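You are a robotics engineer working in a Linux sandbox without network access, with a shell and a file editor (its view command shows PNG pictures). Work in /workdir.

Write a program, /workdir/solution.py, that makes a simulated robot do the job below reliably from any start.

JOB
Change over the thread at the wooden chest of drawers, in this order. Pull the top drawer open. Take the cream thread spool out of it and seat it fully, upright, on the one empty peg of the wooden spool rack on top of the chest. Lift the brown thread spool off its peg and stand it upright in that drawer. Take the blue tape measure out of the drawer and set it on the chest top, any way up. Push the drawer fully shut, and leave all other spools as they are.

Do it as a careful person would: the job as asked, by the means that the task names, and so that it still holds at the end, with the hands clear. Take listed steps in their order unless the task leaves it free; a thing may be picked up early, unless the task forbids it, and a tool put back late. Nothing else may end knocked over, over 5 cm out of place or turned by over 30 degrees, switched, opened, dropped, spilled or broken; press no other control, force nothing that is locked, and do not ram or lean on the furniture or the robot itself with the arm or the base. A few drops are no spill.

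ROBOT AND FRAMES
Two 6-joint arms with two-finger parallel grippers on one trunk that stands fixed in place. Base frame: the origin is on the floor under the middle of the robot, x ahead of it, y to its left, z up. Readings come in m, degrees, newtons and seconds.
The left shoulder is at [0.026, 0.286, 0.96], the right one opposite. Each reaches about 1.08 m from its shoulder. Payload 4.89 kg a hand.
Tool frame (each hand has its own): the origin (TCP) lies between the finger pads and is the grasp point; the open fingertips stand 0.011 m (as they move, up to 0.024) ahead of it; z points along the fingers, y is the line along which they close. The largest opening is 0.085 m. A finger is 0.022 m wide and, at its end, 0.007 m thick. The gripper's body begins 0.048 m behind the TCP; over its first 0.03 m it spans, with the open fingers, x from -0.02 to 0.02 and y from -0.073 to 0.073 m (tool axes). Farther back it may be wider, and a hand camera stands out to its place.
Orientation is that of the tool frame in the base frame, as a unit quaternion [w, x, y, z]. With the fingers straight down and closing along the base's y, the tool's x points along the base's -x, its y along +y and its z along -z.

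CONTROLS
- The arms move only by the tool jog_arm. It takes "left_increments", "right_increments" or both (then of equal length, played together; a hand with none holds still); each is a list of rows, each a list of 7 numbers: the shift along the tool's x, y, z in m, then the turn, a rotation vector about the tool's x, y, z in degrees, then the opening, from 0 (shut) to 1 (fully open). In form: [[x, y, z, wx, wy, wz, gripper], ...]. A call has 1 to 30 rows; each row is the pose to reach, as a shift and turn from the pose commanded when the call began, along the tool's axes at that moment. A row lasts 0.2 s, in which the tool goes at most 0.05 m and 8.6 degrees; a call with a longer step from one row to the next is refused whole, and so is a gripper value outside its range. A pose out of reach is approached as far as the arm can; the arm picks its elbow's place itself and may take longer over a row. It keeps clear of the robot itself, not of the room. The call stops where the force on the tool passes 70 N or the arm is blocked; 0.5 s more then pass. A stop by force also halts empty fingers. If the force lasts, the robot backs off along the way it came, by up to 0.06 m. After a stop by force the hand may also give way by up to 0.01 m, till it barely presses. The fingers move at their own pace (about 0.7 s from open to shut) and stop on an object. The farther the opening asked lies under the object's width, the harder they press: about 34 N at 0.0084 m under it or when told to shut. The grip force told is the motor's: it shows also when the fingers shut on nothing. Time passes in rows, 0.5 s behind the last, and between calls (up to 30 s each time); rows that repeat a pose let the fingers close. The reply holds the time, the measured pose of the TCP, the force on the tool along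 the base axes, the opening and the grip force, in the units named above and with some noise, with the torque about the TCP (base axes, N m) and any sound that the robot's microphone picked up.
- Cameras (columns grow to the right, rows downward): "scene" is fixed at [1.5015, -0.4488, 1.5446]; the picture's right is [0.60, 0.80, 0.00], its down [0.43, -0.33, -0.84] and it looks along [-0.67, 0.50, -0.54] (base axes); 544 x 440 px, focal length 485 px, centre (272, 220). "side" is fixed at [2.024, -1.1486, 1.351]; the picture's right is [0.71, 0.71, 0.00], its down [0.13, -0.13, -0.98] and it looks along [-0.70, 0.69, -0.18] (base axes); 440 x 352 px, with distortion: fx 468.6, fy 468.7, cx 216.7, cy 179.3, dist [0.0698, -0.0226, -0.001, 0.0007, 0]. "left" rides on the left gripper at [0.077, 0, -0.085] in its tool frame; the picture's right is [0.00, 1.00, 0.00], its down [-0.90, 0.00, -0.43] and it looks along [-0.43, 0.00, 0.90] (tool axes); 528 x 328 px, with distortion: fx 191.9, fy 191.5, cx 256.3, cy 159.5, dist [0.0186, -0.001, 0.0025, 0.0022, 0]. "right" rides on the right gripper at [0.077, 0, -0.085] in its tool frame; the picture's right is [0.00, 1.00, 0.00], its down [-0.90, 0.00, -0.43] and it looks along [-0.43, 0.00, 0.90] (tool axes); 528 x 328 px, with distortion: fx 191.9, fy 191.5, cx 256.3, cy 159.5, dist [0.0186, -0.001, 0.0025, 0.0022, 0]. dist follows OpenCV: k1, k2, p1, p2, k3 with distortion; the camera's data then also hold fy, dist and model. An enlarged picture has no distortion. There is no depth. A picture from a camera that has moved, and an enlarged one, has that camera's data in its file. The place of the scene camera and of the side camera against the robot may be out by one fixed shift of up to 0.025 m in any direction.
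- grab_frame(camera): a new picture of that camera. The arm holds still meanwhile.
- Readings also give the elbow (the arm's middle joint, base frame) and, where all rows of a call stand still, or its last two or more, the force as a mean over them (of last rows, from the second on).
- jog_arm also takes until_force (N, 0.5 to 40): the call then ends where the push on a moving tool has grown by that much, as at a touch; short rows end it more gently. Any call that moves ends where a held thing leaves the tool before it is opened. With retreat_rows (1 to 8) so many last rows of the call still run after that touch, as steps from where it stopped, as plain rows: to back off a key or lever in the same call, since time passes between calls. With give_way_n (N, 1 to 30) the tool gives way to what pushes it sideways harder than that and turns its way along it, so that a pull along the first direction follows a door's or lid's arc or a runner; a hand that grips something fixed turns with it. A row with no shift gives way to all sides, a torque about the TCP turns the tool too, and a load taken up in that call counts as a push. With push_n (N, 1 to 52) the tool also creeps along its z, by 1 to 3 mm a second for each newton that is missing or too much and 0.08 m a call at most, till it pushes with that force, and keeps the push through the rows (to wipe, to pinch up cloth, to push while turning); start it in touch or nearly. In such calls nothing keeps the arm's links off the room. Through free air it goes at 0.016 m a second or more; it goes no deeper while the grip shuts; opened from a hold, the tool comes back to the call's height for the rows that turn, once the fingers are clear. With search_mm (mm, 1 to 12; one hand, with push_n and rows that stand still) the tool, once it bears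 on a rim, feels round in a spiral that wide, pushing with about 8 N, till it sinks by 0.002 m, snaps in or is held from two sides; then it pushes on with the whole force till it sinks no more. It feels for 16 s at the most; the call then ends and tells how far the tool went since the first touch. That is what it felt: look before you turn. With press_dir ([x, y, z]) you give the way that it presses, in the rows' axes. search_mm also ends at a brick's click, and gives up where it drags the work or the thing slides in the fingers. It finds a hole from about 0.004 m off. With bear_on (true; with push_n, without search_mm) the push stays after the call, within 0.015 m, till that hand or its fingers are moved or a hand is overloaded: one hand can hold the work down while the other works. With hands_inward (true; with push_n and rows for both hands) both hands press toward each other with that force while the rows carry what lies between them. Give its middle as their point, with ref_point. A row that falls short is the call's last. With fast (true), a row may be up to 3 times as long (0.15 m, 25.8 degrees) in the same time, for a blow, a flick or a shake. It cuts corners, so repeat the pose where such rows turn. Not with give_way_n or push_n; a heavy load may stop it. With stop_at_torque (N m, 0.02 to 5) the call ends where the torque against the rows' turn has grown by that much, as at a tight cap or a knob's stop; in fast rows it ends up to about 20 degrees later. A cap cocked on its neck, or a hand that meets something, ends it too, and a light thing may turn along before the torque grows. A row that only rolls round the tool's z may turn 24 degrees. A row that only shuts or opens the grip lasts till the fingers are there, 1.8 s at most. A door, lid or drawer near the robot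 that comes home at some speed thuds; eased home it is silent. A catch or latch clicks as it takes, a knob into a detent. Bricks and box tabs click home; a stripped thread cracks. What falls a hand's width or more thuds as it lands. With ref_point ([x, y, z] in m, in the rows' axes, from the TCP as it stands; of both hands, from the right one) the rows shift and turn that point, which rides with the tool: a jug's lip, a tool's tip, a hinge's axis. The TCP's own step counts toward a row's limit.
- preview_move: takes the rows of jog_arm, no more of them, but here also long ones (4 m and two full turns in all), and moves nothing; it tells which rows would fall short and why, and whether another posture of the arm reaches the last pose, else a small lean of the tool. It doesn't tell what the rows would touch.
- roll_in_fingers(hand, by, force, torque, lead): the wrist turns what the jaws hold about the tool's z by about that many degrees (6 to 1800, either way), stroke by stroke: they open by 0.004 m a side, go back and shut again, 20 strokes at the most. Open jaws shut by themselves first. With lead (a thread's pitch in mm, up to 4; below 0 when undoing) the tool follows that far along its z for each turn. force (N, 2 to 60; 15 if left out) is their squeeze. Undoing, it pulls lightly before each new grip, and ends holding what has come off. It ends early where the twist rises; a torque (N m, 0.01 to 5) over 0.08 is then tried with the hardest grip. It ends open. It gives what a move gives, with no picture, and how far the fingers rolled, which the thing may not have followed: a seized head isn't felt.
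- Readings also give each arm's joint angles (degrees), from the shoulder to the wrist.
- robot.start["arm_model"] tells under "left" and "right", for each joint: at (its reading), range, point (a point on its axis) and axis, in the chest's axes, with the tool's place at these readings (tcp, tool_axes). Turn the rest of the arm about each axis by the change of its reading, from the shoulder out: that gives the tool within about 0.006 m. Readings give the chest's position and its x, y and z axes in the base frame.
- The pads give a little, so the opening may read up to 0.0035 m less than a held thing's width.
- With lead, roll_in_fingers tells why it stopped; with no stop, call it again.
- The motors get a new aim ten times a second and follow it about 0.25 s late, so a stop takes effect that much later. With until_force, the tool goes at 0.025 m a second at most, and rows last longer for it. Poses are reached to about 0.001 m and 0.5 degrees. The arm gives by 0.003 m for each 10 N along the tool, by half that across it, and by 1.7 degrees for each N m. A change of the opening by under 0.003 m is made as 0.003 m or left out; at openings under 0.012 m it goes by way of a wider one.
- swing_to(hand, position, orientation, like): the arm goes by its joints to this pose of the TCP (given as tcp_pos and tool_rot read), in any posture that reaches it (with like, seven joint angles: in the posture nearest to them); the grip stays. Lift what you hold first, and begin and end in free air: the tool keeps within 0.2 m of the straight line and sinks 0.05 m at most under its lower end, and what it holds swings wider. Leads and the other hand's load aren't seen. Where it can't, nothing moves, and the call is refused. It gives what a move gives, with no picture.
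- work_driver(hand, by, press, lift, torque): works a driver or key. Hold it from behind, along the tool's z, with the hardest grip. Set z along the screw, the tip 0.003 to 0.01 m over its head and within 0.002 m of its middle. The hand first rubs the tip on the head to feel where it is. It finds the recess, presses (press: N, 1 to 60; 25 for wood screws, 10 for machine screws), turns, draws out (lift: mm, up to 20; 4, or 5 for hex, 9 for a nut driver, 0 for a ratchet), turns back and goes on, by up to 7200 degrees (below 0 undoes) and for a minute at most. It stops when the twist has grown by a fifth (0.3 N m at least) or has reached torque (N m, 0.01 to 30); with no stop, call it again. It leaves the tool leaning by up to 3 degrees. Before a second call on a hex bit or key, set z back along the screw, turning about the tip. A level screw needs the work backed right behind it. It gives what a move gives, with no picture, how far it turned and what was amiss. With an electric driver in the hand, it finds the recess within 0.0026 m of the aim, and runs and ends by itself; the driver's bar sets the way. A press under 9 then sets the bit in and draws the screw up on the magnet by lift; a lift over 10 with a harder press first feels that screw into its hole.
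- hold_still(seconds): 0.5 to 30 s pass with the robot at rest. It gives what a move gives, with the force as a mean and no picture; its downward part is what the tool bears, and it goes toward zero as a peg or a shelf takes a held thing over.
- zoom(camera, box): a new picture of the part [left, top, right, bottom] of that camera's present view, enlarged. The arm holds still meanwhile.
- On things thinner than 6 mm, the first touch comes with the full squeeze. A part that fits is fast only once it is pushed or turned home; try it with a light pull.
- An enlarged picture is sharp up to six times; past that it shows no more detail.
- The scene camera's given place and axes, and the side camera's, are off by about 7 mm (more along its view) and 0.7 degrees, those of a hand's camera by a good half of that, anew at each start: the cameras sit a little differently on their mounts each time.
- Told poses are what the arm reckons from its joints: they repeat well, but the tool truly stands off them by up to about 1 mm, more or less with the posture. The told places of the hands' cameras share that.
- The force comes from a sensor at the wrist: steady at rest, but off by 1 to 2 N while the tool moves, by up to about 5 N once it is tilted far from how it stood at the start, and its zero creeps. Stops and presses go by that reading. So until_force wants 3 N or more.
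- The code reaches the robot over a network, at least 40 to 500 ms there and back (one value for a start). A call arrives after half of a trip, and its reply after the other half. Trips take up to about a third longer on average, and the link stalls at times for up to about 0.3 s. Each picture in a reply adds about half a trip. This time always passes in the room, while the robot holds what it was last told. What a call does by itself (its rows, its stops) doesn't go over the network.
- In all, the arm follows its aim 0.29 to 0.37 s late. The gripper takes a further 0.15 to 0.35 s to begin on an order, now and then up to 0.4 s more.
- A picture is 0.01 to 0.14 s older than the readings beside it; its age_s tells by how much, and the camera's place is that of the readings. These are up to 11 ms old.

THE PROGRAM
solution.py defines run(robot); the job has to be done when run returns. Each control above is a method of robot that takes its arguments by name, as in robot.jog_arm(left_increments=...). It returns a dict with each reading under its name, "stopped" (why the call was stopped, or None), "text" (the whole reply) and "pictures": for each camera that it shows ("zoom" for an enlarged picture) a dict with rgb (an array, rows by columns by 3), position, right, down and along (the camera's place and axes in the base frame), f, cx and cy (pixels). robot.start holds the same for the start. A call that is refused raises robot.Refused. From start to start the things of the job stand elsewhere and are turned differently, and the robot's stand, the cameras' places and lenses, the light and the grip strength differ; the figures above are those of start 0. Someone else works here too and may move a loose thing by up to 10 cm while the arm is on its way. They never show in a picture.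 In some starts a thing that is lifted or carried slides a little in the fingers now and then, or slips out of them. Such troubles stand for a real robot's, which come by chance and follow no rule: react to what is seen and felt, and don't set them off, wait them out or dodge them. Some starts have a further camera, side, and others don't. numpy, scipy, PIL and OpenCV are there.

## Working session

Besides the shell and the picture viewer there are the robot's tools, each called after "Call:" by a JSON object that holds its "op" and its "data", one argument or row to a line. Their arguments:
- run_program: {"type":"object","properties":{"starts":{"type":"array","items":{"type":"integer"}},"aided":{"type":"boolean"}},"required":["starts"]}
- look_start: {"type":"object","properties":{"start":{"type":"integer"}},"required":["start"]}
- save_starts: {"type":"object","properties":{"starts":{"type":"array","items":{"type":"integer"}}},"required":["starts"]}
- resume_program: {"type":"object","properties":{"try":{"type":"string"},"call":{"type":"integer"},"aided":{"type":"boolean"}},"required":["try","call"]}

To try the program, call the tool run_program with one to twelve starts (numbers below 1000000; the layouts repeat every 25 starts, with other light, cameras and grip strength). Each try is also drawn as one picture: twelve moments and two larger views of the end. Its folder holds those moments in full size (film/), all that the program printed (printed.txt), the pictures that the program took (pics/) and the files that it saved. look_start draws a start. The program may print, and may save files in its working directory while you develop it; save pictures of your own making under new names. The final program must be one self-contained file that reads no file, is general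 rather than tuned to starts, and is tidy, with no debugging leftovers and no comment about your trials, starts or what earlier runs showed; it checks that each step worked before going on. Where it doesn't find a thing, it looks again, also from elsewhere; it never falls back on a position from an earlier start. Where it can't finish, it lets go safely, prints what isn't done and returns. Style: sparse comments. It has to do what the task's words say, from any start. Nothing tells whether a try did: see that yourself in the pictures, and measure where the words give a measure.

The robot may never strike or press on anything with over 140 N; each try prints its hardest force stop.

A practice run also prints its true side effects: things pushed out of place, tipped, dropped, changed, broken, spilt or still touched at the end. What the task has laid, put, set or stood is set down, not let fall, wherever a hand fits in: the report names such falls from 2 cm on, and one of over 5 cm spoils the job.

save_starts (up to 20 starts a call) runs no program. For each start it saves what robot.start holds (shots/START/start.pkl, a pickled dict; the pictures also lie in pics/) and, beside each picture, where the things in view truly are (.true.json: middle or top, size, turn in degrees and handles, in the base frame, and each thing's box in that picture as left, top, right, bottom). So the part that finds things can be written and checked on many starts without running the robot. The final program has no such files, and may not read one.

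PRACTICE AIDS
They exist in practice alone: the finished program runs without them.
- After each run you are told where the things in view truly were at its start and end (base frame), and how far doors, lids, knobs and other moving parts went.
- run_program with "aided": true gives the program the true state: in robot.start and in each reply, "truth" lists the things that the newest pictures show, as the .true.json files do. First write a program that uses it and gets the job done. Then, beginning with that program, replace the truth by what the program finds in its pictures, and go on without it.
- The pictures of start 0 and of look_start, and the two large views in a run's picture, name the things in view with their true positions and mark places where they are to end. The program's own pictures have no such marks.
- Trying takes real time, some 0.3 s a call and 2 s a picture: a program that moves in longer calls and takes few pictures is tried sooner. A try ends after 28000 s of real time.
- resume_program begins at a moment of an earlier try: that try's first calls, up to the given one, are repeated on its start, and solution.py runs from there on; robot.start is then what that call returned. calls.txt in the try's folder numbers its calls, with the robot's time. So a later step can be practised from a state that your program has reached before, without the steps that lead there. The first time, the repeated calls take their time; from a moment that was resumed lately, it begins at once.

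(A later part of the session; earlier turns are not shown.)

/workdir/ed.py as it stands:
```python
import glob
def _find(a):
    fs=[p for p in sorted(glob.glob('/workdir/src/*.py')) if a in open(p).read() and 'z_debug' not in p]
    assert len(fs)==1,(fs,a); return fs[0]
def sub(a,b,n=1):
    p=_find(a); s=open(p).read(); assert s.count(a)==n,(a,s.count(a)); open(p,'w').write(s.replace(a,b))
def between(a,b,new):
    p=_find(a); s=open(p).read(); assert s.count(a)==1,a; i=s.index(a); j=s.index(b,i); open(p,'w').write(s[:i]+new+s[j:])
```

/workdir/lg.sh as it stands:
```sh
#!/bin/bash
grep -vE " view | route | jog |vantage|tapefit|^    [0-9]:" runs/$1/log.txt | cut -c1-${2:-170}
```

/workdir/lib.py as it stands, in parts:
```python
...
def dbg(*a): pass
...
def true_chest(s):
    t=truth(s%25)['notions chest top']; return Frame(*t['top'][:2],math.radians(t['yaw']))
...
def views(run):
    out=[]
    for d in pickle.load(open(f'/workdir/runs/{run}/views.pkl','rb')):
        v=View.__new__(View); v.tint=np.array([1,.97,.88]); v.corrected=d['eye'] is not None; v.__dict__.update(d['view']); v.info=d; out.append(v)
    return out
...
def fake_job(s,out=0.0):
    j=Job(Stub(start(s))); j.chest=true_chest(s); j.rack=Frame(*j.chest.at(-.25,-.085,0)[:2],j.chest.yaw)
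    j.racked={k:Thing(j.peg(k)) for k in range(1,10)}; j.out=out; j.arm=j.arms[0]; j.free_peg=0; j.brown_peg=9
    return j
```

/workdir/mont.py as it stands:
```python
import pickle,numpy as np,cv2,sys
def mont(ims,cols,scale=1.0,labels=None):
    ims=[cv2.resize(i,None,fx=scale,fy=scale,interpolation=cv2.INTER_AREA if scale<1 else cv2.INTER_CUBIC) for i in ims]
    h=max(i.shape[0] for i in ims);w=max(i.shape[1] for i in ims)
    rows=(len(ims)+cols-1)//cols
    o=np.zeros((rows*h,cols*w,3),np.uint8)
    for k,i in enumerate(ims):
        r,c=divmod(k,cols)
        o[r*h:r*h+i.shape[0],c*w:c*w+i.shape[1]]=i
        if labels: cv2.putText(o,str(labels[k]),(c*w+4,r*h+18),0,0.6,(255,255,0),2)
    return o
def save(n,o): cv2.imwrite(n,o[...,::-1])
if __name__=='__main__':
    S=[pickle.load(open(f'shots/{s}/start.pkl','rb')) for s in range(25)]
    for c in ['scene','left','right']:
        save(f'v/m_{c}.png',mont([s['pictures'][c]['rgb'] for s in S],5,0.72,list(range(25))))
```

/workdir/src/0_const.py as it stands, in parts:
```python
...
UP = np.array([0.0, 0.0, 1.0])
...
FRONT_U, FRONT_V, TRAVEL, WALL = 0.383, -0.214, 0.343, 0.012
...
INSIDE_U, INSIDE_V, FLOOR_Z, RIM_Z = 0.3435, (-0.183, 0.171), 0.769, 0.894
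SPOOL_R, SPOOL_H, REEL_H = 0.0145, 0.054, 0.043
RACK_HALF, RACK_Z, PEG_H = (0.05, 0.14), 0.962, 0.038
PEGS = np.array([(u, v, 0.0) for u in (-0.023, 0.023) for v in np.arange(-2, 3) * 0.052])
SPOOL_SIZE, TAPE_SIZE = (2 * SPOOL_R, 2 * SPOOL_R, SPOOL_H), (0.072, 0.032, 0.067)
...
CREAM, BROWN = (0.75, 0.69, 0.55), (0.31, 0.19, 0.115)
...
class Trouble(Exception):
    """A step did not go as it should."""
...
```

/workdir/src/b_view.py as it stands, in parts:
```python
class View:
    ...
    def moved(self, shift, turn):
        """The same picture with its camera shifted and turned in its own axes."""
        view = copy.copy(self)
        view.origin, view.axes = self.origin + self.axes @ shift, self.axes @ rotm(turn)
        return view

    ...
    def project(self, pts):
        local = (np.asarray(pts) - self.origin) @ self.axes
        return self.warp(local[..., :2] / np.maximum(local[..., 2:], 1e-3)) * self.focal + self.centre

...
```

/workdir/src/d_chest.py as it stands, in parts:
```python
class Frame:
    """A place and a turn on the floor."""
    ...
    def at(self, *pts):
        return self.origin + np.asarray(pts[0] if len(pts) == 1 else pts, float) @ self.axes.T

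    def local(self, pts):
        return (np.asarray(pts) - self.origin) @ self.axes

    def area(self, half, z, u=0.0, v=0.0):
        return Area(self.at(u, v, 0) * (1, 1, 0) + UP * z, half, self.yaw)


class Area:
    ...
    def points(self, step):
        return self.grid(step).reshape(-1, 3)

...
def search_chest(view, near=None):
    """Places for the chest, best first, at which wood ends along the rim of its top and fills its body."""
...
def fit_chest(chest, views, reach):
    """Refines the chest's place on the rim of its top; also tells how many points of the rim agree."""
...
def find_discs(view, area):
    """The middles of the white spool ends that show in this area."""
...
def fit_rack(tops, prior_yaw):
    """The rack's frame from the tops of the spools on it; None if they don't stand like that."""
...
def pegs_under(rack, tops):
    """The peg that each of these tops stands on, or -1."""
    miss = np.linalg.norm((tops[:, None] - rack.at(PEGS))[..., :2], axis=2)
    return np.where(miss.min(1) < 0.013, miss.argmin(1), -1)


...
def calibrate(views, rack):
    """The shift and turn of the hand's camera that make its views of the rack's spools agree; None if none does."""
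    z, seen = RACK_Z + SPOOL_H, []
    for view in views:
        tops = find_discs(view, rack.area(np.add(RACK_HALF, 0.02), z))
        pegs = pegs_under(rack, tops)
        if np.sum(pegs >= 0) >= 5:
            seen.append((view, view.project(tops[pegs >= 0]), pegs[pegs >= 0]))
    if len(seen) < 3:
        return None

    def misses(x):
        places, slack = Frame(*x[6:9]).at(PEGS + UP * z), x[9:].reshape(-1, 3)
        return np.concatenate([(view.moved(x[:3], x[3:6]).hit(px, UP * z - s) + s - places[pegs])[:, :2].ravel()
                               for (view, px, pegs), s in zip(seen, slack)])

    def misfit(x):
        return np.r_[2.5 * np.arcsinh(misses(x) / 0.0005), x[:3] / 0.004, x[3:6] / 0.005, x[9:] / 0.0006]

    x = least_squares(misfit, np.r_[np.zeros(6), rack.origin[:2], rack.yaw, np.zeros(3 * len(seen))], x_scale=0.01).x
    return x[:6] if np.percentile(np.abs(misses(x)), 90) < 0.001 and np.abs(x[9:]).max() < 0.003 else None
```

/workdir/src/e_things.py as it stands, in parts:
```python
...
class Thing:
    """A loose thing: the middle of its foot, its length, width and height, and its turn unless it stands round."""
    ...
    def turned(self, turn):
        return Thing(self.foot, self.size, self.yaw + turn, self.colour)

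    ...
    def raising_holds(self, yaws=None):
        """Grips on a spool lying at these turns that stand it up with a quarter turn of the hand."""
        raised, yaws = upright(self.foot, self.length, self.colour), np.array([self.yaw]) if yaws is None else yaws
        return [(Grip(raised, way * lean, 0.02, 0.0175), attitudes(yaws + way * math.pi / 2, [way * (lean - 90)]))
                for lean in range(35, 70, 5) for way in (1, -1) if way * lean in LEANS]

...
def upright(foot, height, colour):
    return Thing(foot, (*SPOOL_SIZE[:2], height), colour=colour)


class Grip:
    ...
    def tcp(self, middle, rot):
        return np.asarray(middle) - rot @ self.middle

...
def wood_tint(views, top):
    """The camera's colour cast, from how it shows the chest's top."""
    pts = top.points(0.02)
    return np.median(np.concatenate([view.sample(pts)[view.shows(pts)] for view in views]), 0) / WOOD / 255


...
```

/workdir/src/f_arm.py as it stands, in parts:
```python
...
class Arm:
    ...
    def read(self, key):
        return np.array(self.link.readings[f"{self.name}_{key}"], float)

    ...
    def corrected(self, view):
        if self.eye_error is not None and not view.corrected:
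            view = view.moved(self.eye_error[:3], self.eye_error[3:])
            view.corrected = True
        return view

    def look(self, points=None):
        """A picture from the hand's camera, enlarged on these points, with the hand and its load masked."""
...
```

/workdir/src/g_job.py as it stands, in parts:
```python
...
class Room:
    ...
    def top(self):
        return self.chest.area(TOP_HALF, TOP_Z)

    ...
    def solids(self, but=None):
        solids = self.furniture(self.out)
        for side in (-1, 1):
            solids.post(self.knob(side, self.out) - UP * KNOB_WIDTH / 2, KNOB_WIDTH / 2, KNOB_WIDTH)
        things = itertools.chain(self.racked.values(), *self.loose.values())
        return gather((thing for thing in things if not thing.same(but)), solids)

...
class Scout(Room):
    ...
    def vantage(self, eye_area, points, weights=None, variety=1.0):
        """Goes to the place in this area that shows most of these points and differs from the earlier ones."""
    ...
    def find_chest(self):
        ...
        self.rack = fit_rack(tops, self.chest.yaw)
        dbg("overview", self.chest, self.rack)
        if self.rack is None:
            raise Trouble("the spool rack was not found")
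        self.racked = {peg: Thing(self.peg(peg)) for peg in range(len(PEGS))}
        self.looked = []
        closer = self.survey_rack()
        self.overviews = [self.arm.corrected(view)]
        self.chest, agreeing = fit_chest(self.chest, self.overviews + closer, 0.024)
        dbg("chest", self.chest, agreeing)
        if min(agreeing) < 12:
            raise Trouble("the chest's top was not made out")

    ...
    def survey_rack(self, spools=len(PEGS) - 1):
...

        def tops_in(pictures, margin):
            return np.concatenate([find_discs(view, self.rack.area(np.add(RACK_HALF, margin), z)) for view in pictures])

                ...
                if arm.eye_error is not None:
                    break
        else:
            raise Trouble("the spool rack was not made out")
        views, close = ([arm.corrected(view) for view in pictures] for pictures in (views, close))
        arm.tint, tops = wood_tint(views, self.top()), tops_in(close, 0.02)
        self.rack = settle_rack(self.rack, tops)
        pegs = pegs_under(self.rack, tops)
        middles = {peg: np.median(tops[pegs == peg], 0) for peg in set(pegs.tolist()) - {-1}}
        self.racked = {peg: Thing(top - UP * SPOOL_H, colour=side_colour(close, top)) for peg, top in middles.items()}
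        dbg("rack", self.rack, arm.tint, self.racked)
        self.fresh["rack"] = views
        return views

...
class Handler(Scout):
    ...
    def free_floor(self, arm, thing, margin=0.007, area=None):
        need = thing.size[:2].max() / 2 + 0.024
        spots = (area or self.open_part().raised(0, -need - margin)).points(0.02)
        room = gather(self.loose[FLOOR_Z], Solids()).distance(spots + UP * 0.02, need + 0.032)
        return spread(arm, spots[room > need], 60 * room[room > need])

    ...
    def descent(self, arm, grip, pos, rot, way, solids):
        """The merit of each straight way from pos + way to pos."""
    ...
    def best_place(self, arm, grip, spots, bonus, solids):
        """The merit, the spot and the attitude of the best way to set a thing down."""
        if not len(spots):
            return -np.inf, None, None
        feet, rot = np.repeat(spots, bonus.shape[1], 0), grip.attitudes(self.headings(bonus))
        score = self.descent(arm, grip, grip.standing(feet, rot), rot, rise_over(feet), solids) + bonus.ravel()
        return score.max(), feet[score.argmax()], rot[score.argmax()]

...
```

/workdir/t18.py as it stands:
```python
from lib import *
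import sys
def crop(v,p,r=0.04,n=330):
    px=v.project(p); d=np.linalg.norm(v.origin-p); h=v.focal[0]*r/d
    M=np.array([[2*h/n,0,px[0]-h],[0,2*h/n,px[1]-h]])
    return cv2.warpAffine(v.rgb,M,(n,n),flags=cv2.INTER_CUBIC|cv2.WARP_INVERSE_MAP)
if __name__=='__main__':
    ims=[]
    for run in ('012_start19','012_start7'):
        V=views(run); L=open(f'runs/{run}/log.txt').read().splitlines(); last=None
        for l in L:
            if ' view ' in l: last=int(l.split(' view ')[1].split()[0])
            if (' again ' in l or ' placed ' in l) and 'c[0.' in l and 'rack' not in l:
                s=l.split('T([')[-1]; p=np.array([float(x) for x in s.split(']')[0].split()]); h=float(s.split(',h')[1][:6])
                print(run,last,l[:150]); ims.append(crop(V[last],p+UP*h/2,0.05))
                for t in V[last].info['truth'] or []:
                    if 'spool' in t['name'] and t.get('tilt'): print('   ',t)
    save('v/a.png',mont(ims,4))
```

Call:
{"op": "run_program", "data": {
  "starts": [25,26,30,49],
  "aided": true
}}

```text
start 25: the program ran to its end; ended at 758 s after 320 calls; force stops 0; side effects: silk reel tipped; silk reel was pushed out of place; picture: runs/019_start25/film.png
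truly, at the start (base frame, m): top notions chest drawer middle [0.95, 0.228, 0.81], slid to 0.0 (shut 0.0, open 0.343); free peg top [0.677, 0.106, 0.962], turned 0.0 degrees; thread spool middle [0.723, 0.314, 0.989], turned 0.0 degrees; notions chest top top [0.95, 0.295, 0.95], turned 0.0 degrees; thread spool middle [0.677, 0.158, 0.989], turned 0.0 degrees; thread spool middle [0.677, 0.21, 0.989], turned 0.0 degrees
truly, at the end (base frame, m): top notions chest drawer middle [0.95, 0.228, 0.81], slid to 0.0 (shut 0.0, open 0.343); thread spool middle [0.678, 0.106, 0.989], turned -168.0 degrees; free peg top [0.679, 0.106, 0.962], turned 0.0 degrees; thread spool middle [0.651, 0.182, 0.796], turned -4.0 degrees; tape measure middle [0.607, 0.131, 0.984], turned 153.0 degrees; notions chest top top [0.95, 0.295, 0.95], turned 0.0 degrees; thread spool middle [0.679, 0.158, 0.989], turned 0.0 degrees; thread spool middle [0.678, 0.21, 0.989], turned 0.0 degrees
truly, parts that move: top notions chest drawer slides from 0 (shut) to 343 (open) mm: 0 at the start, 0 to 343 on the way, 0 at the end; second notions chest drawer slides from 0 (shut) to 343 (open) mm: 0 at the start, 0 to 0 on the way, 0 at the end
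lay out tape: injected drop
tidy drawer: it is out of the hands' reach
tidy drawer: it is out of the hands' reach
tidy drawer: the fingers missed it
tidy drawer: it is out of the hands' reach
tidy drawer: the spool was not found
tidy drawer: it does not stand where it was set down
Not done: put right what a fall may have upset in the drawer

start 26: the program ran to its end; ended at 578 s after 200 calls; force stops 0; side effects: none; picture: runs/019_start26/film.png
truly, at the start (base frame, m): top notions chest drawer middle [0.797, 0.051, 0.81], slid to 0.0 (shut 0.0, open 0.343); free peg top [0.904, 0.33, 0.962], turned -135.0 degrees; thread spool middle [1.019, 0.151, 0.989], turned -135.0 degrees; notions chest top top [0.845, 0.004, 0.95], turned -135.0 degrees; measuring jug middle [0.704, -0.138, 1.022], turned -135.0 degrees
truly, at the end (base frame, m): top notions chest drawer middle [0.797, 0.051, 0.81], slid to 0.0 (shut 0.0, open 0.343); thread spool middle [0.904, 0.33, 0.989], turned -141.0 degrees; free peg top [0.904, 0.33, 0.962], turned -135.0 degrees; thread spool middle [0.82, -0.058, 0.796], turned 105.0 degrees; tape measure middle [0.84, 0.233, 0.966], turned -135.0 degrees; notions chest top top [0.845, 0.004, 0.95], turned -135.0 degrees; measuring jug middle [0.704, -0.138, 1.022], turned -135.0 degrees
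truly, parts that move: top notions chest drawer slides from 0 (shut) to 343 (open) mm: 0 at the start, 0 to 343 on the way, 0 at the end; second notions chest drawer slides from 0 (shut) to 343 (open) mm: 0 at the start, 0 to 0 on the way, 0 at the end
find chest: the spool rack was not made out
find chest: the spool rack was not made out
lay out tape: injected drop
Done.

start 30: the program ran to its end; ended at 508 s after 203 calls; force stops 0; side effects: spool cream tipped; picture: runs/019_start30/film.png
truly, at the start (base frame, m): top notions chest drawer middle [1.0, 0.228, 0.81], slid to 0.0 (shut 0.0, open 0.343); free peg top [0.727, 0.106, 0.962], turned 0.0 degrees; thread spool middle [0.773, 0.314, 0.989], turned 0.0 degrees; notions chest top top [1.0, 0.295, 0.95], turned 0.0 degrees; thread spool middle [0.727, 0.262, 0.989], turned 0.0 degrees; thread spool middle [0.727, 0.21, 0.989], turned 0.0 degrees; thread spool middle [0.727, 0.314, 0.989], turned 0.0 degrees; thread spool middle [0.727, 0.158, 0.989], turned 0.0 degrees; thread spool middle [0.773, 0.262, 0.989], turned 0.0 degrees; thread spool middle [0.773, 0.21, 0.989], turned 0.0 degrees; spool rack middle [0.75, 0.21, 0.975], turned 0.0 degrees; thread spool middle [0.773, 0.158, 0.989], turned 0.0 degrees; thread spool middle [0.773, 0.106, 0.989], turned 0.0 degrees
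truly, at the end (base frame, m): top notions chest drawer middle [1.0, -0.115, 0.81], slid to 0.343 (shut 0.0, open 0.343); thread spool middle [0.839, -0.012, 0.783], turned -135.0 degrees; free peg top [0.727, 0.106, 0.962], turned 0.0 degrees; thread spool middle [0.773, 0.314, 0.989], turned 0.0 degrees; top notions chest drawer inside top [1.0, -0.054, 0.769], turned 0.0 degrees; tape measure middle [0.723, -0.094, 0.803], turned -15.0 degrees; notions chest top top [1.0, 0.295, 0.95], turned 0.0 degrees; thread spool middle [0.727, 0.262, 0.989], turned 0.0 degrees; thread spool middle [0.727, 0.21, 0.989], turned 0.0 degrees; thread spool middle [0.727, 0.314, 0.989], turned 0.0 degrees; thread spool middle [0.727, 0.158, 0.989], turned 0.0 degrees; thread spool middle [0.773, 0.262, 0.989], turned 0.0 degrees; thread spool middle [0.773, 0.21, 0.989], turned 0.0 degrees; spool rack middle [0.75, 0.21, 0.975], turned 0.0 degrees; thread spool middle [0.773, 0.158, 0.989], turned 0.0 degrees; thread spool middle [0.773, 0.106, 0.989], turned 0.0 degrees
truly, parts that move: top notions chest drawer slides from 0 (shut) to 343 (open) mm: 0 at the start, 0 to 343 on the way, 343 at the end; second notions chest drawer slides from 0 (shut) to 343 (open) mm: 0 at the start, 0 to 0 on the way, 0 at the end
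seat cream: injected drop
seat cream: it is out of the hands' reach
seat cream: it is out of the hands' reach
seat cream: it is out of the hands' reach
seat cream: it is out of the hands' reach
seat cream: it is out of the hands' reach
Not done: seat the cream spool; stand the brown spool in the drawer; set the tape measure on the top; put right what a fall may have upset in the drawer; shut the drawer

start 49: the program ran to its end; ended at 282 s after 134 calls; force stops 0; side effects: spool cream was dragged, not carried; picture: runs/019_start49/film.png
truly, at the start (base frame, m): top notions chest drawer middle [0.4, -0.828, 0.81], slid to 0.0 (shut 0.0, open 0.343); free peg top [0.673, -0.706, 0.962], turned -180.0 degrees; thread spool middle [0.627, -0.914, 0.989], turned -180.0 degrees; notions chest top top [0.4, -0.895, 0.95], turned -180.0 degrees; measuring jug middle [0.2, -0.895, 1.022], turned -180.0 degrees; fabric offcut middle [0.407, -0.891, 0.951], its own corners [[0.514, -1.028, 0.95], [0.523, -0.775, 0.952], [0.318, -0.761, 0.951], [0.309, -1.013, 0.955]], 100% lying open
truly, at the end (base frame, m): top notions chest drawer middle [0.4, -0.71, 0.81], slid to 0.118 (shut 0.0, open 0.343); thread spool middle [0.668, -0.635, 0.796], turned 36.0 degrees; free peg top [0.673, -0.706, 0.962], turned -180.0 degrees; thread spool middle [0.627, -0.914, 0.989], turned -180.0 degrees; top notions chest drawer inside top [0.4, -0.771, 0.769], turned -180.0 degrees; tape measure middle [0.681, -0.766, 0.803], turned -129.0 degrees; notions chest top top [0.4, -0.895, 0.95], turned -180.0 degrees; measuring jug middle [0.2, -0.895, 1.022], turned -180.0 degrees; fabric offcut middle [0.407, -0.891, 0.951], its own corners [[0.514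, -1.028, 0.95], [0.523, -0.775, 0.952], [0.318, -0.761, 0.951], [0.309, -1.013, 0.955]], 100% lying open
truly, parts that move: top notions chest drawer slides from 0 (shut) to 343 (open) mm: 0 at the start, 0 to 119.9 on the way, 118 at the end; small spray bottle trigger turns from 0 (shut) to 20 (open) degrees: -0 at the start, -0 to -0 on the way, -0 at the end; second notions chest drawer slides from 0 (shut) to 343 (open) mm: 0 at the start, 0 to 0 on the way, 0 at the end
seat cream: it is out of the hands' reach
seat cream: it is out of the hands' reach
seat cream: it is out of the hands' reach
seat cream: it is out of the hands' reach
seat cream: it is out of the hands' reach
seat cream: it is out of the hands' reach
Not done: seat the cream spool; stand the brown spool in the drawer; set the tape measure on the top; put right what a fall may have upset in the drawer; shut the drawer
```

```bash
cd /workdir; ./lg.sh 019_start25 190 | sed -n '/INJECTED/,$p' | grep -v "^    T" | head -70; echo; ./lg.sh 019_start26 190 | head -24
```

```text
[103 287 591] INJECTED drop [ 0.8591 -0.0912  0.875 ]
[103 287 591] TROUBLE injected drop
[112 305 619] rack F(0.7022,0.2105,0.15) [0.9102 0.9112 0.8583] 
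[115 309 625] hidden 0.0239 1.0000
[118 313 632] hidden 0.0144 0.1722
[121 317 639] hidden 0.0000 0.0574
[121 317 648] survey 
[121 317 649] plan -0.7143 right 0 [0.     0.     0.0235] [ 0.  0. -1.] False
[124 332 668] again T([ 0.9089 -0.1679  0.769 ],h0.0670,yaw70.8) T([ 0.9053 -0.1715  0.769 ],h0.0670,yaw70.2)
[128 339 680] gripped 0.0319 [-0.9 -0.3  0.2] [-0.0001 -0.0006  0.0002]
[129 342 686] bring [-0.34  -0.165  0.95 ] 5.8752 [ 0.  0. -1.]
[132 354 707] lowered [ 0.      0.0001 -0.0005] [-0.5 -0.1 -2.2]
[135 357 714] placed T([0.6097 0.1294 0.95  ],h0.0670,yaw149.9) T([0.612  0.1276 0.95  ],h0.0670,yaw149.4)
[135 357 714] strayed T([ 0.8501 -0.1041  0.769 ],h0.0442,c[0.24 0.18 0.31])
[135 357 716] lyingfit 0.2670 [ 0.8159 -0.0879  0.8497] [0.2628 0.311  0.2484 0.3159]
[135 357 716] fell [ 0.8556 -0.0907  0.9308] T([ 0.8159 -0.0879  0.769 ],h0.0290,yaw48.7,c[0.24 0.18 0.31])
[135 357 723] plan -12.4783 right 0 [0.     0.     0.0165] [ 0.  0. -1.] False
[138 374 744] lyingfit 0.2673 [ 0.8161 -0.0884  0.8427] [0.3469 0.3654 0.1892 0.4248]
[138 374 744] again T([ 0.8159 -0.0879  0.769 ],h0.0290,yaw48.7,c[0.24 0.18 0.31]) T([ 0.8161 -0.0884  0.769 ],h0.0290,yaw48.3,c[0.24 0.18 0.31])
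[142 382 756] gripped 0.0427 [-0.5 -0.3  0.3] [ 0.0002 -0.0003  0.0005]
[143 384 763] bring [-0.1    -0.3955  0.769 ] -5.1161 [ 0.  0. -1.]
[147 393 781] lowered [0.0001 0.0005 0.0002] [-0.6 -0.3  0.7]
[150 397 789] lyingfit 0.2591 [ 0.8474 -0.1033  0.5327] [0.3568 0.3494 0.166  0.4334]
[150 397 789] placed T([ 0.8491 -0.1017  0.769 ],h0.0290,yaw29.9,c[0.24 0.18 0.31]) T([ 0.8474 -0.1033  0.769 ],h0.0290,yaw30.5,c[0.24 0.18 0.31])
[150 397 790] TROUBLE it is out of the hands' reach
[157 407 809] rack F(0.7019,0.2111,0.18) [0.9005 0.8997 0.8435] 
[160 411 817] hidden 0.0287 1.0000
[163 415 824] hidden 0.0144 0.1722
[166 418 830] hidden 0.0000 0.0574
[166 418 832] survey 
[166 418 832] strayed T([ 0.8501 -0.1041  0.769 ],h0.0442,c[0.24 0.18 0.31])
[166 418 835] lyingfit 0.2836 [ 0.847  -0.1026  0.5546] [0.2545 0.2897 0.2573 0.3227]
[166 418 835] fell [ 0.8556 -0.0907  0.9308] T([ 0.847  -0.1026  0.769 ],h0.0290,yaw31.8,c[0.24 0.18 0.31])
[166 418 841] plan -12.3834 right 0 [0.     0.     0.0165] [ 0.  0. -1.] False
[169 434 860] lyingfit 0.3200 [ 0.8473 -0.1036  0.5265] [0.3354 0.3029 0.138  0.4288]
[169 434 860] again T([ 0.847  -0.1026  0.769 ],h0.0290,yaw211.8,c[0.24 0.18 0.31]) T([ 0.8473 -0.1036  0.769 ],h0.0290,yaw210.2,c[0.24 0.18 0.31])
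[173 441 872] gripped 0.0427 [-1.  -0.6 -0.2] [0.0003 0.0002 0.0001]
[174 444 879] bring [-0.1    -0.3355  0.769 ] -5.2101 [ 0.  0. -1.]
[178 452 895] lowered [0.0005 0.0003 0.0004] [-0.4 -0.4  0.9]
[181 457 903] lyingfit 0.3050 [ 0.8472 -0.0439 -0.1128] [0.2038 0.1853 0.1818 0.2306]
[181 457 903] placed T([ 0.8492 -0.0417  0.769 ],h0.0290,yaw-165.1,c[0.24 0.18 0.31]) T([ 0.8472 -0.0439  0.769 ],h0.0290,yaw173.5,c[0.24 0.18 0.31])
[181 457 903] TROUBLE it is out of the hands' reach
[188 466 921] rack F(0.7022,0.2110,0.24) [0.9344 0.9227 0.8435] 
[191 470 929] hidden 0.0574 1.0000
[194 473 935] hidden 0.0048 0.0909
[194 473 936] survey 
[194 473 936] strayed T([ 0.8501 -0.1041  0.769 ],h0.0442,c[0.24 0.18 0.31])
[194 473 939] lyingfit 0.2649 [ 0.8416 -0.0435  2.3661] [0.1538 0.1685 0.1641 0.1391]
[194 473 939] fell [ 0.8556 -0.0907  0.9308] T([ 0.8416 -0.0435  0.769 ],h0.0290,yaw135.6,c[0.24 0.18 0.31])
[194 473 945] plan -13.7793 right 0 [0.     0.     0.0165] [ 0.  0. -1.] False
[197 488 964] lyingfit 0.2216 [ 0.8485 -0.0422  0.2565] [0.3233 0.3424 0.1984 0.4878]
[197 488 964] again T([ 0.8416 -0.0435  0.769 ],h0.0290,yaw315.6,c[0.24 0.18 0.31]) T([ 0.8485 -0.0422  0.769 ],h0.0290,yaw14.7,c[0.24 0.18 0.31])
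[197 488 972] plan -12.6153 right 0 [0.     0.     0.0165] [ 0.  0. -1.] False
[200 499 986] lyingfit 0.2012 [ 0.8484 -0.0421  0.2689] [0.3281 0.3254 0.1947 0.4907]
[200 499 986] again T([ 0.8485 -0.0422  0.769 ],h0.0290,yaw14.7,c[0.24 0.18 0.31]) T([ 0.8484 -0.0421  0.769 ],h0.0290,yaw15.4,c[0.24 0.18 0.31])
[204 507 998] gripped 0.0173 [-0.8 -0.4  0.2] [ 0.      0.0005 -0.0001]
[204 507 998] TROUBLE the fingers missed it
[213 519 1022] rack F(0.7015,0.2103,0.15) [0.9102 0.9054 0.8472] 
[216 523 1029] hidden 0.1411 1.0000
[219 526 1034] hidden 0.0096 0.2560
[223 535 1047] hidden 0.0000 0.0550
[223 535 1049] survey 
[223 535 1049] strayed T([ 0.8501 -0.1041  0.769 ],h0.0442,c[0.24 0.18 0.31])
[223 535 1051] lyingfit 0.2553 [ 0.8466 -0.0438  0.5541] [0.2792 0.2884 0.3516 0.1779]
[223 535 1051] fell [ 0.8556 -0.0907  0.9308] T([ 0.8466 -0.0438  0.769 ],h0.0290,yaw31.7,c[0.24 0.18 0.31])
[223 535 1058] plan -12.7940 right 0 [0.     0.     0.0165] [ 0.  0. -1.] False
[227 557 1081] lyingfit 0.2490 [ 0.8473 -0.0448  0.539 ] [0.3516 0.359  0.1793 0.4668]
[227 557 1081] again T([ 0.8466 -0.0438  0.769 ],h0.0290,yaw31.7,c[0.24 0.18 0.31]) T([ 0.8473 -0.0448  0.769 ],h0.0290,yaw30.9,c[0.24 0.18 0.31])
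[231 564 1093] gripped 0.0427 [-0.6 -0.5  0. ] [0.0002 0.0004 0.    ]
[232 567 1100] bring [-0.1    -0.3955  0.769 ] -5.3816 [ 0.  0. -1.]

[1 0 9] rough F(0.8826,-0.0272,225.00) F(0.9995,0.2082,224.14)
[5 11 29] overview F(0.8296,0.0081,225.00) F(0.9476,0.2413,225.41)
[12 30 56] calibrated left None
[16 41 76] calibrated left None
[20 55 99] calibrated left None
[25 73 127] calibrated left None
[28 81 143] calibrated left None
[28 81 143] TROUBLE the spool rack was not made out
[30 92 160] rough F(0.8826,-0.0272,225.00) F(0.9995,0.2082,224.13)
[34 104 180] overview F(0.8377,0.0162,226.00) F(0.9521,0.2437,225.41)
[41 120 207] calibrated left None
[44 126 220] calibrated left None
[48 140 240] calibrated left None
[51 146 258] calibrated left None
[54 155 274] calibrated left None
[54 155 274] TROUBLE the spool rack was not made out
[56 165 289] rough F(0.8826,-0.0272,225.00) F(0.9995,0.2081,224.14)
[60 176 310] overview F(0.8369,0.0154,227.00) F(0.9508,0.2436,225.43)
[67 192 335] calibrated left None
[70 198 347] calibrated left None
[73 205 360] calibrated left [-0.0035 -0.0077 -0.008  -0.0015  0.0016  0.0028]
[73 205 360] rack F(0.9614,0.2397,225.09) [0.8521 0.8362 0.7473] 
[73 205 361] chest F(0.8436,0.0021,225.03) [155, 283]
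[73 205 361] pegs {0} 9 0.0417 0.3731
```

```bash
cd /workdir && ./lg.sh 019_start30 190 | sed -n '/INJECTED/,$p' | head -24; cat t27.py
```

```text
[61 176 324] INJECTED drop [ 0.895 -0.095  0.87 ]
[61 176 324] TROUBLE injected drop
[69 188 346] rack F(0.7500,0.2105,-0.11) [0.8715 0.8708 0.8361] 
[72 192 353] hidden 0.0766 1.0000
[75 198 361] hidden 0.0000 0.2560
[78 201 367] hidden 0.0000 0.0598
[78 201 374] survey 
    T([ 1.2063 -0.1041  0.769 ],h0.0392,c[0.48 0.31 0.36])
    T([ 1.0013 -0.1038  0.769 ],h0.0427,c[0.59 0.5  0.21])
    T([ 1.1026 -0.104   0.769 ],h0.0415,c[0.15 0.3  0.31])
    T([ 0.8011 -0.1039  0.769 ],h0.0427,c[0.4  0.26 0.2 ])
    T([ 0.9017 -0.1029  0.769 ],h0.0430,c[0.23 0.18 0.28])
    T([ 0.7237 -0.095   0.769 ],h0.0670,yaw165.6)
[78 201 377] lyingfit 0.1192 [ 0.8696 -0.1306  2.6931] [0.137  0.1404 0.1405 0.1467]
[78 201 377] fell [ 0.8921 -0.096   0.9162] T([ 0.8696 -0.1306  0.769 ],h0.0290,yaw154.3,c[0.75 0.69 0.55])
[78 201 383] plan -14.5836 right 0 [0.     0.     0.0165] [ 0.  0. -1.] False
[81 222 406] lyingfit 0.1194 [ 0.8681 -0.1302  2.7138] [0.16   0.1722 0.1492 0.1443]
[81 222 406] again T([ 0.8696 -0.1306  0.769 ],h0.0290,yaw154.3,c[0.75 0.69 0.55]) T([ 0.8681 -0.1302  0.769 ],h0.0290,yaw155.5,c[0.75 0.69 0.55])
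[85 230 419] gripped 0.0273 [-0.1  0.1  0.5] [ 0.     -0.0001  0.0002]
[86 233 426] bring [-0.16  -0.306  0.769] -7.7938 [ 0.  0. -1.]
[91 252 467] lowered [ 0.0004 -0.0002  0.0001] [ 0.1 -0.2  1.1]
[94 256 477] lyingfit 0.1017 [ 0.8401 -0.0121  1.6034] [0.1741 0.1638 0.1589 0.1479]
[94 256 477] placed T([ 0.8399 -0.0112  0.769 ],h0.0290,yaw-269.9,c[0.75 0.69 0.55]) T([ 0.8401 -0.0121  0.769 ],h0.0290,yaw91.9,c[0.75 0.69 0.55])
[94 256 478] TROUBLE it is out of the hands' reach
from lib import *
import lib,sys
s=int(sys.argv[1])
j=fake_job(s,TRAVEL)
j.racked[0]=Thing(j.peg(0))
base=[Thing(j.chest.at(u,-.399,FLOOR_Z),(.029,.029,.043)) for u in np.arange(-2,3)*.1]
def why(arm,pos,rot,solids,gap,load):
    q,chain,margin=arm.kin.solve(pos,rot); b=np.r_[hand_balls(gap),load]; H=pos+b[:,:3]@rot.T
    L,R=arm_balls(chain,rot[None]); d=solids.distance(H)-b[:,3]-np.clip(-b[:,2]*.05,0,.008); k=d.argmin()
    dl=solids.distance(L[0,2:])-R[2:]-.015
    self_=2*(ball_gap(H[None,FINGER_BALLS:],b[FINGER_BALLS:,3],L[:,:17],R[:17])-.028)
    return f"lim{(margin[0]-.08)*.3:.3f} hand{d[k]:.3f}@{b[k,:3].round(3)}->{j.chest.local(H[k]).round(3)} link{dl.min():.3f}#{dl.argmin()+2} self{self_[0]:.3f}"
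for u,v,yaw in ((-.15,-.1865,90),(-.15,-.2,0),(-.15,-.2,45)):
    sp=Thing(j.chest.at(u,v,FLOOR_Z),LYING,math.radians(yaw)+j.chest.yaw,BROWN); j.loose[FLOOR_Z]=base+[sp]; solids=j.solids(sp)
    res=[]
    for arm in j.arms:
      for grip,rot in sp.holds():
        rot=rot[0]; pos=grip.tcp(sp.middle,rot)
        for sl in (0,1):
            way=rot[:,2]/rot[2,2]*.125 if sl else UP*.125
            sh=(0,.1,.25,.45,.7,1)
            r=[arm.clearance(pos+way*k,rot,solids,grip.opening,grip.balls if k>=(.25 if sl else 1) else NO_LOAD)[0] for k in sh]
            res.append((min(r),arm.name,grip.lean,round(math.degrees(grip.skew)),sl,sh[np.argmin(r)],why(arm,pos+way*sh[np.argmin(r)],rot,solids,grip.opening,NO_LOAD)))
    print(u,v,yaw)
    for r in sorted(res,key=lambda r:-r[0])[:4]: print('  ',f"{r[0]:.4f}",*r[1:])
```

```bash
cd /workdir && grep -E " view |calibrated|overview|TROUBLE" runs/019_start26/log.txt | head -24; cat > t46.py <<'E'
from lib import *
V=views('019_start26')
close=[V[i] for i in (4,6,8,10,12,14)]
c=true_chest(26); rack=Frame(*c.at(-.25,-.085,0)[:2],c.yaw); z=RACK_Z+SPOOL_H
ims=[]
for v in close:
    t=find_discs(v,rack.area(np.add(RACK_HALF,.04),z)); d=np.linalg.norm((t[:,None]-rack.at(PEGS))[...,:2],axis=2); k=d.argmin(1)
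    print(c.local(v.origin),v.focal[0],len(t),k,(rack.local(t)-PEGS[k])[:,:2].mean(0),(rack.local(t)-PEGS[k])[:,:2].std(0))
    im=v.rgb.copy()
    for p in v.project(t): cv2.circle(im,p.round().astype(int).tolist(),3,(255,0,0),1)
    ims.append(im)
save('v/a.png',mont(ims,3))
E
python3 t46.py
```

```text
[3 11 24]  view 0 192
[4 11 26]  view 1 463
[5 11 28]  view 2 460
[5 11 29] overview F(0.8296,0.0081,225.00) F(0.9476,0.2413,225.41)
[7 17 35]  view 3 192
[8 17 37]  view 4 496
[11 30 53]  view 5 192
[12 30 56]  view 6 454
[12 30 56] calibrated left None
[15 41 71]  view 7 192
[16 41 75]  view 8 431
[16 41 76] calibrated left None
[19 55 93]  view 9 192
[20 55 98]  view 10 550
[20 55 99] calibrated left None
[24 73 119]  view 11 192
[25 73 124]  view 12 450
[25 73 127] calibrated left None
[27 81 135]  view 13 192
[28 81 140]  view 14 501
[28 81 143] calibrated left None
[28 81 143] TROUBLE the spool rack was not made out
[32 104 175]  view 15 192
[33 104 178]  view 16 450
[-0.0302 -0.3441  1.2623] 496.1 9 [5 1 6 2 7 3 8 4 9] [ 0.0104 -0.0134] [0.0009 0.0023]
[-0.2362 -0.3072  1.2625] 454.0 9 [5 1 6 2 7 3 8 4 9] [0.0082 0.0025] [0.0005 0.0015]
[-0.2404 -0.3325  1.2619] 431.4 9 [5 1 6 2 7 3 8 4 9] [ 0.0001 -0.0148] [0.001 0.003]
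[-0.0333 -0.0826  1.2618] 549.9 9 [5 1 6 2 7 3 8 4 9] [0.0139 0.0013] [0.0009 0.0027]
[-0.2366 -0.3331  1.2624] 450.2 9 [5 1 6 2 7 3 8 4 9] [ 0.0041 -0.0104] [0.0008 0.0024]
[-0.4458 -0.3359  1.2616] 500.6 9 [5 1 6 2 7 3 8 4 9] [-0.0047 -0.012 ] [0.0009 0.0028]
```

View /workdir/v/a.png

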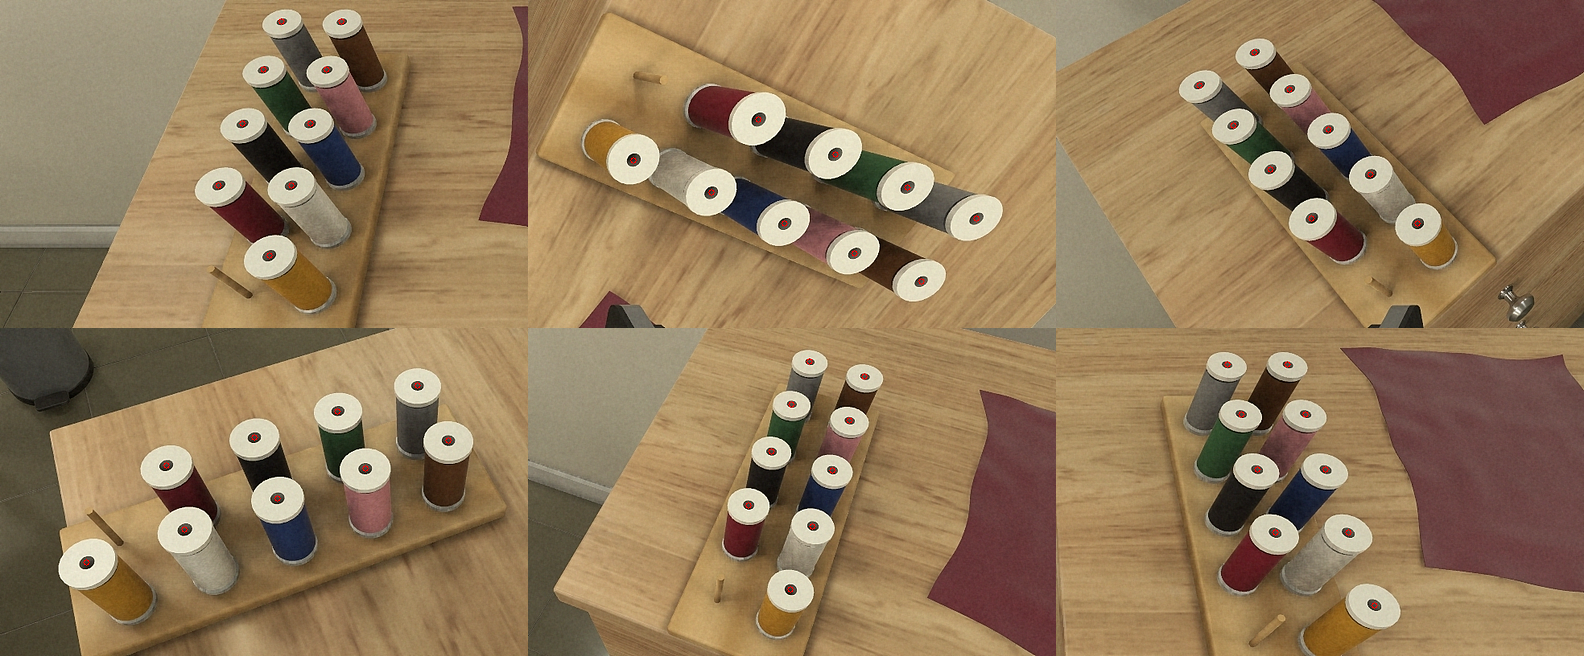

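```bash
cd /workdir && cat > e3.py <<'E'
from ed import *
sub('''        tops = find_discs(view, rack.area(np.add(RACK_HALF, 0.02), z))
        pegs = pegs_under(rack, tops)
        if np.sum(pegs >= 0) >= 5:
            seen.append((view, view.project(tops[pegs >= 0]), pegs[pegs >= 0]))
''','''        tops = find_discs(view, rack.area(np.add(RACK_HALF, 0.04), z))
        shown = fit_rack(tops, rack.yaw)
        if shown and np.linalg.norm(shown.origin - rack.origin) < 0.035:
            pegs = pegs_under(shown, tops)
            seen.append((view, view.project(tops[pegs >= 0]), pegs[pegs >= 0]))
''')
between('''        def tops_in(pictures, margin):''','''        middles = {peg:''','''        def refit(pictures, margin):
            area = self.rack.area(np.add(RACK_HALF, margin), z)
            tops = np.concatenate([find_discs(view, area) for view in pictures])
            self.rack = fit_rack(tops, self.rack.yaw) or self.rack
            return tops, pegs_under(self.rack, tops)

        for _ in range(6):
            self.vantage(self.rack.area(0.25, RACK_Z + 0.3), self.rack.at(PEGS * 1.7 + UP * z),
                         variety=2.5 if arm.eye_error is None else 1.0)
            views.append(arm.look())
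            refit(views, 0.11)
            close.append(arm.look(self.rack.area(RACK_HALF, z - 0.01).points(1)))
            if arm.eye_error is None:
                arm.eye_error = calibrate(close, self.rack)
                dbg("calibrated", arm.name, arm.eye_error)
                views, close = ([arm.corrected(view) for view in pictures] for pictures in (views, close))
            if arm.eye_error is not None and len(close) > 1:
                tops, pegs = refit(close, 0.035)
                if len(set(pegs) - {-1}) >= spools:
                    break
        else:
            raise Trouble("the spool rack was not made out")
        arm.tint = wood_tint(views, self.top())
''')
sub('''        self.chest, agreeing = fit_chest(self.chest, self.overviews + closer, 0.024)
''','''        self.chest = search_chest(self.overviews[0], self.chest)[0][1]
        self.chest, agreeing = fit_chest(self.chest, self.overviews + closer, 0.024)
''')
E
python3 e3.py; cat > t46.py <<'E'
from lib import *
V=views('019_start26')
c=true_chest(26); rack=Frame(*c.at(-.25+.01,-.085-.013,0)[:2],c.yaw); z=RACK_Z+SPOOL_H
for n in (3,4,6):
    close=[V[i] for i in (4,6,8,10,12,14)[:n]]
    e=calibrate(close,rack); print(e)
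    cv=[v.moved(e[:3],e[3:]) for v in close]
    t=np.concatenate([find_discs(v,rack.area(np.add(RACK_HALF,.035),z)) for v in cv]); r=fit_rack(t,rack.yaw); print(c.local(r.origin),math.degrees(r.yaw-c.yaw))
E
python3 t46.py; cat > t47.py <<'E'
from lib import *
import lib,sys
j=fake_job(30,TRAVEL); j.arm=j.arms[1]
base=[upright(j.chest.at(u,-.399,FLOOR_Z),.043,BROWN) for u in np.arange(-2,3)*.1]+[Thing([0.7237,-0.095,0.769],TAPE_SIZE,math.radians(165.6))]
sp=Thing([0.8401,-0.0121,0.769],(.029,.054,.029),math.radians(91.9),CREAM); j.loose[FLOOR_Z]=base+[sp]; solids=j.solids(sp)
for turn in (0,math.pi):
  for arm in j.arms:
    for grip,rot in sp.turned(turn).raising_holds():
        sc=[j.descent(arm,grip,grip.tcp(sp.middle,rot),rot,way,solids)[0] for way in (UP*.125, rot[0,:,2]/rot[0,2,2]*.125)]
        print(round(turn),arm.name,grip.lean,np.round(sc,1),'place floor',round(j.best_place(arm,grip,*j.free_floor(arm,grip.thing),solids)[0],1))
E
python3 t47.py
```

```text
[-0.0028 -0.0085 -0.0078 -0.0031  0.0006  0.0036]
[-0.2496 -0.0839  0.    ] 0.13387050044631194
[-0.0029 -0.0084 -0.0077 -0.0027  0.0008  0.0038]
[-0.2493 -0.084   0.    ] 0.09364307142095565
[-0.0031 -0.0079 -0.0076 -0.0014  0.0014  0.0045]
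[-0.2492 -0.0839  0.    ] 0.06078427801151336
0 left 35 [-inf -inf] place floor -inf
0 left -35 [-inf -inf] place floor -inf
0 left 40 [-inf -inf] place floor -inf
0 left -40 [-inf -inf] place floor -inf
0 left 45 [-inf -inf] place floor -inf
0 left -45 [-inf -inf] place floor -inf
0 left 50 [-inf -inf] place floor -inf
0 left -50 [-inf -inf] place floor -inf
0 left 55 [-inf -inf] place floor -inf
0 left 60 [-inf -inf] place floor -inf
0 left 65 [-inf -inf] place floor -inf
0 right 35 [-inf -inf] place floor 0.9
0 right -35 [-inf -inf] place floor 1.0
0 right 40 [-inf -inf] place floor 0.9
0 right -40 [-inf -inf] place floor 0.4
0 right 45 [-inf -inf] place floor 0.8
0 right -45 [-inf -inf] place floor -1.2
0 right 50 [-inf -inf] place floor -0.6
0 right -50 [-inf -inf] place floor -inf
0 right 55 [-inf -inf] place floor -8.6
0 right 60 [-inf -inf] place floor -inf
0 right 65 [-7. -7.] place floor -inf
3 left 35 [-inf -inf] place floor -inf
3 left -35 [-inf -inf] place floor -inf
3 left 40 [-inf -inf] place floor -inf
3 left -40 [-inf -inf] place floor -inf
3 left 45 [-inf -inf] place floor -inf
3 left -45 [-inf -inf] place floor -inf
3 left 50 [-inf -inf] place floor -inf
3 left -50 [-inf -inf] place floor -inf
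3 left 55 [-inf -inf] place floor -inf
3 left 60 [-inf -inf] place floor -inf
3 left 65 [-inf -inf] place floor -inf
3 right 35 [-inf -inf] place floor 0.9
3 right -35 [-inf -inf] place floor 1.0
3 right 40 [-inf -inf] place floor 0.9
3 right -40 [-inf -inf] place floor 0.4
3 right 45 [-inf -inf] place floor 0.8
3 right -45 [-inf -inf] place floor -1.2
3 right 50 [-inf -inf] place floor -0.6
3 right -50 [-inf -inf] place floor -inf
3 right 55 [-inf -inf] place floor -8.6
3 right 60 [-inf -inf] place floor -inf
3 right 65 [-inf -inf] place floor -inf
```

```bash
cd /workdir && cat > t41.py <<'E'
from t18 import *
import sys
ims=[];lab=[]
for run in sys.argv[1:]:
    V=views(run); L=open(f'runs/{run}/log.txt').read().splitlines(); last=None
    for l in L:
        if ' view ' in l: last=int(l.split(' view ')[1].split()[0])
        if (' again ' in l or ' placed ' in l) and 'c[0.' in l and 'rack' not in l and 'yaw' in l:
            s=l.split('T([')[-1]; p=np.array([float(x) for x in s.split(']')[0].split()]); h=float(s.split(',h')[1][:6])
            tr=[(t['centre'],t.get('yaw'),t.get('tilt')) for t in V[last].info['truth'] or [] if t.get('centre') and np.linalg.norm(t['centre']-p)<.04]
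            print(run,last,l[:14],l[l.rfind('T('):][:50],tr); ims.append(crop(V[last],p+UP*h/2,0.04,300)); lab.append(f'{last}')
save('v/a.png',mont(ims,5,labels=lab))
E
python3 t41.py 019_start25
```

```text
019_start25 47 [138 374 744]  T([ 0.8161 -0.0884  0.769 ],h0.0290,yaw48.3,c[0.24 [([0.815, -0.088, 0.783], -132.0, 90)]
019_start25 50 [150 397 789]  T([ 0.8474 -0.1033  0.769 ],h0.0290,yaw30.5,c[0.24 [([0.847, -0.102, 0.783], -150.0, 90)]
019_start25 61 [169 434 860]  T([ 0.8473 -0.1036  0.769 ],h0.0290,yaw210.2,c[0.2 [([0.847, -0.102, 0.783], -150.0, 90)]
019_start25 64 [181 457 903]  T([ 0.8472 -0.0439  0.769 ],h0.0290,yaw173.5,c[0.2 [([0.848, -0.042, 0.783], -165.0, 90)]
019_start25 73 [197 488 964]  T([ 0.8485 -0.0422  0.769 ],h0.0290,yaw14.7,c[0.24 [([0.848, -0.042, 0.783], -165.0, 90)]
019_start25 74 [200 499 986]  T([ 0.8484 -0.0421  0.769 ],h0.0290,yaw15.4,c[0.24 [([0.848, -0.042, 0.783], -165.0, 90)]
019_start25 86 [227 557 1081] T([ 0.8473 -0.0448  0.769 ],h0.0290,yaw30.9,c[0.24 [([0.847, -0.044, 0.783], -149.0, 90)]
019_start25 89 [239 580 1126] T([ 0.8551 -0.0995  0.769 ],h0.0290,yaw29.9,c[0.24 [([0.855, -0.099, 0.783], -150.0, 90)]
019_start25 114 [281 661 1275] T([ 0.8553 -0.1004  0.769 ],h0.0290,yaw210.5,c[0.2 [([0.855, -0.099, 0.783], -150.0, 90)]
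019_start25 117 [293 684 1322] T([ 0.851 -0.043  0.769],h0.0290,yaw195.7,c[0.24 0 [([0.851, -0.042, 0.783], -165.0, 90)]
019_start25 118 [296 692 1333] T([ 0.8517 -0.0436  0.769 ],h0.0290,yaw195.9,c[0.2 [([0.851, -0.042, 0.783], -165.0, 90)]
```

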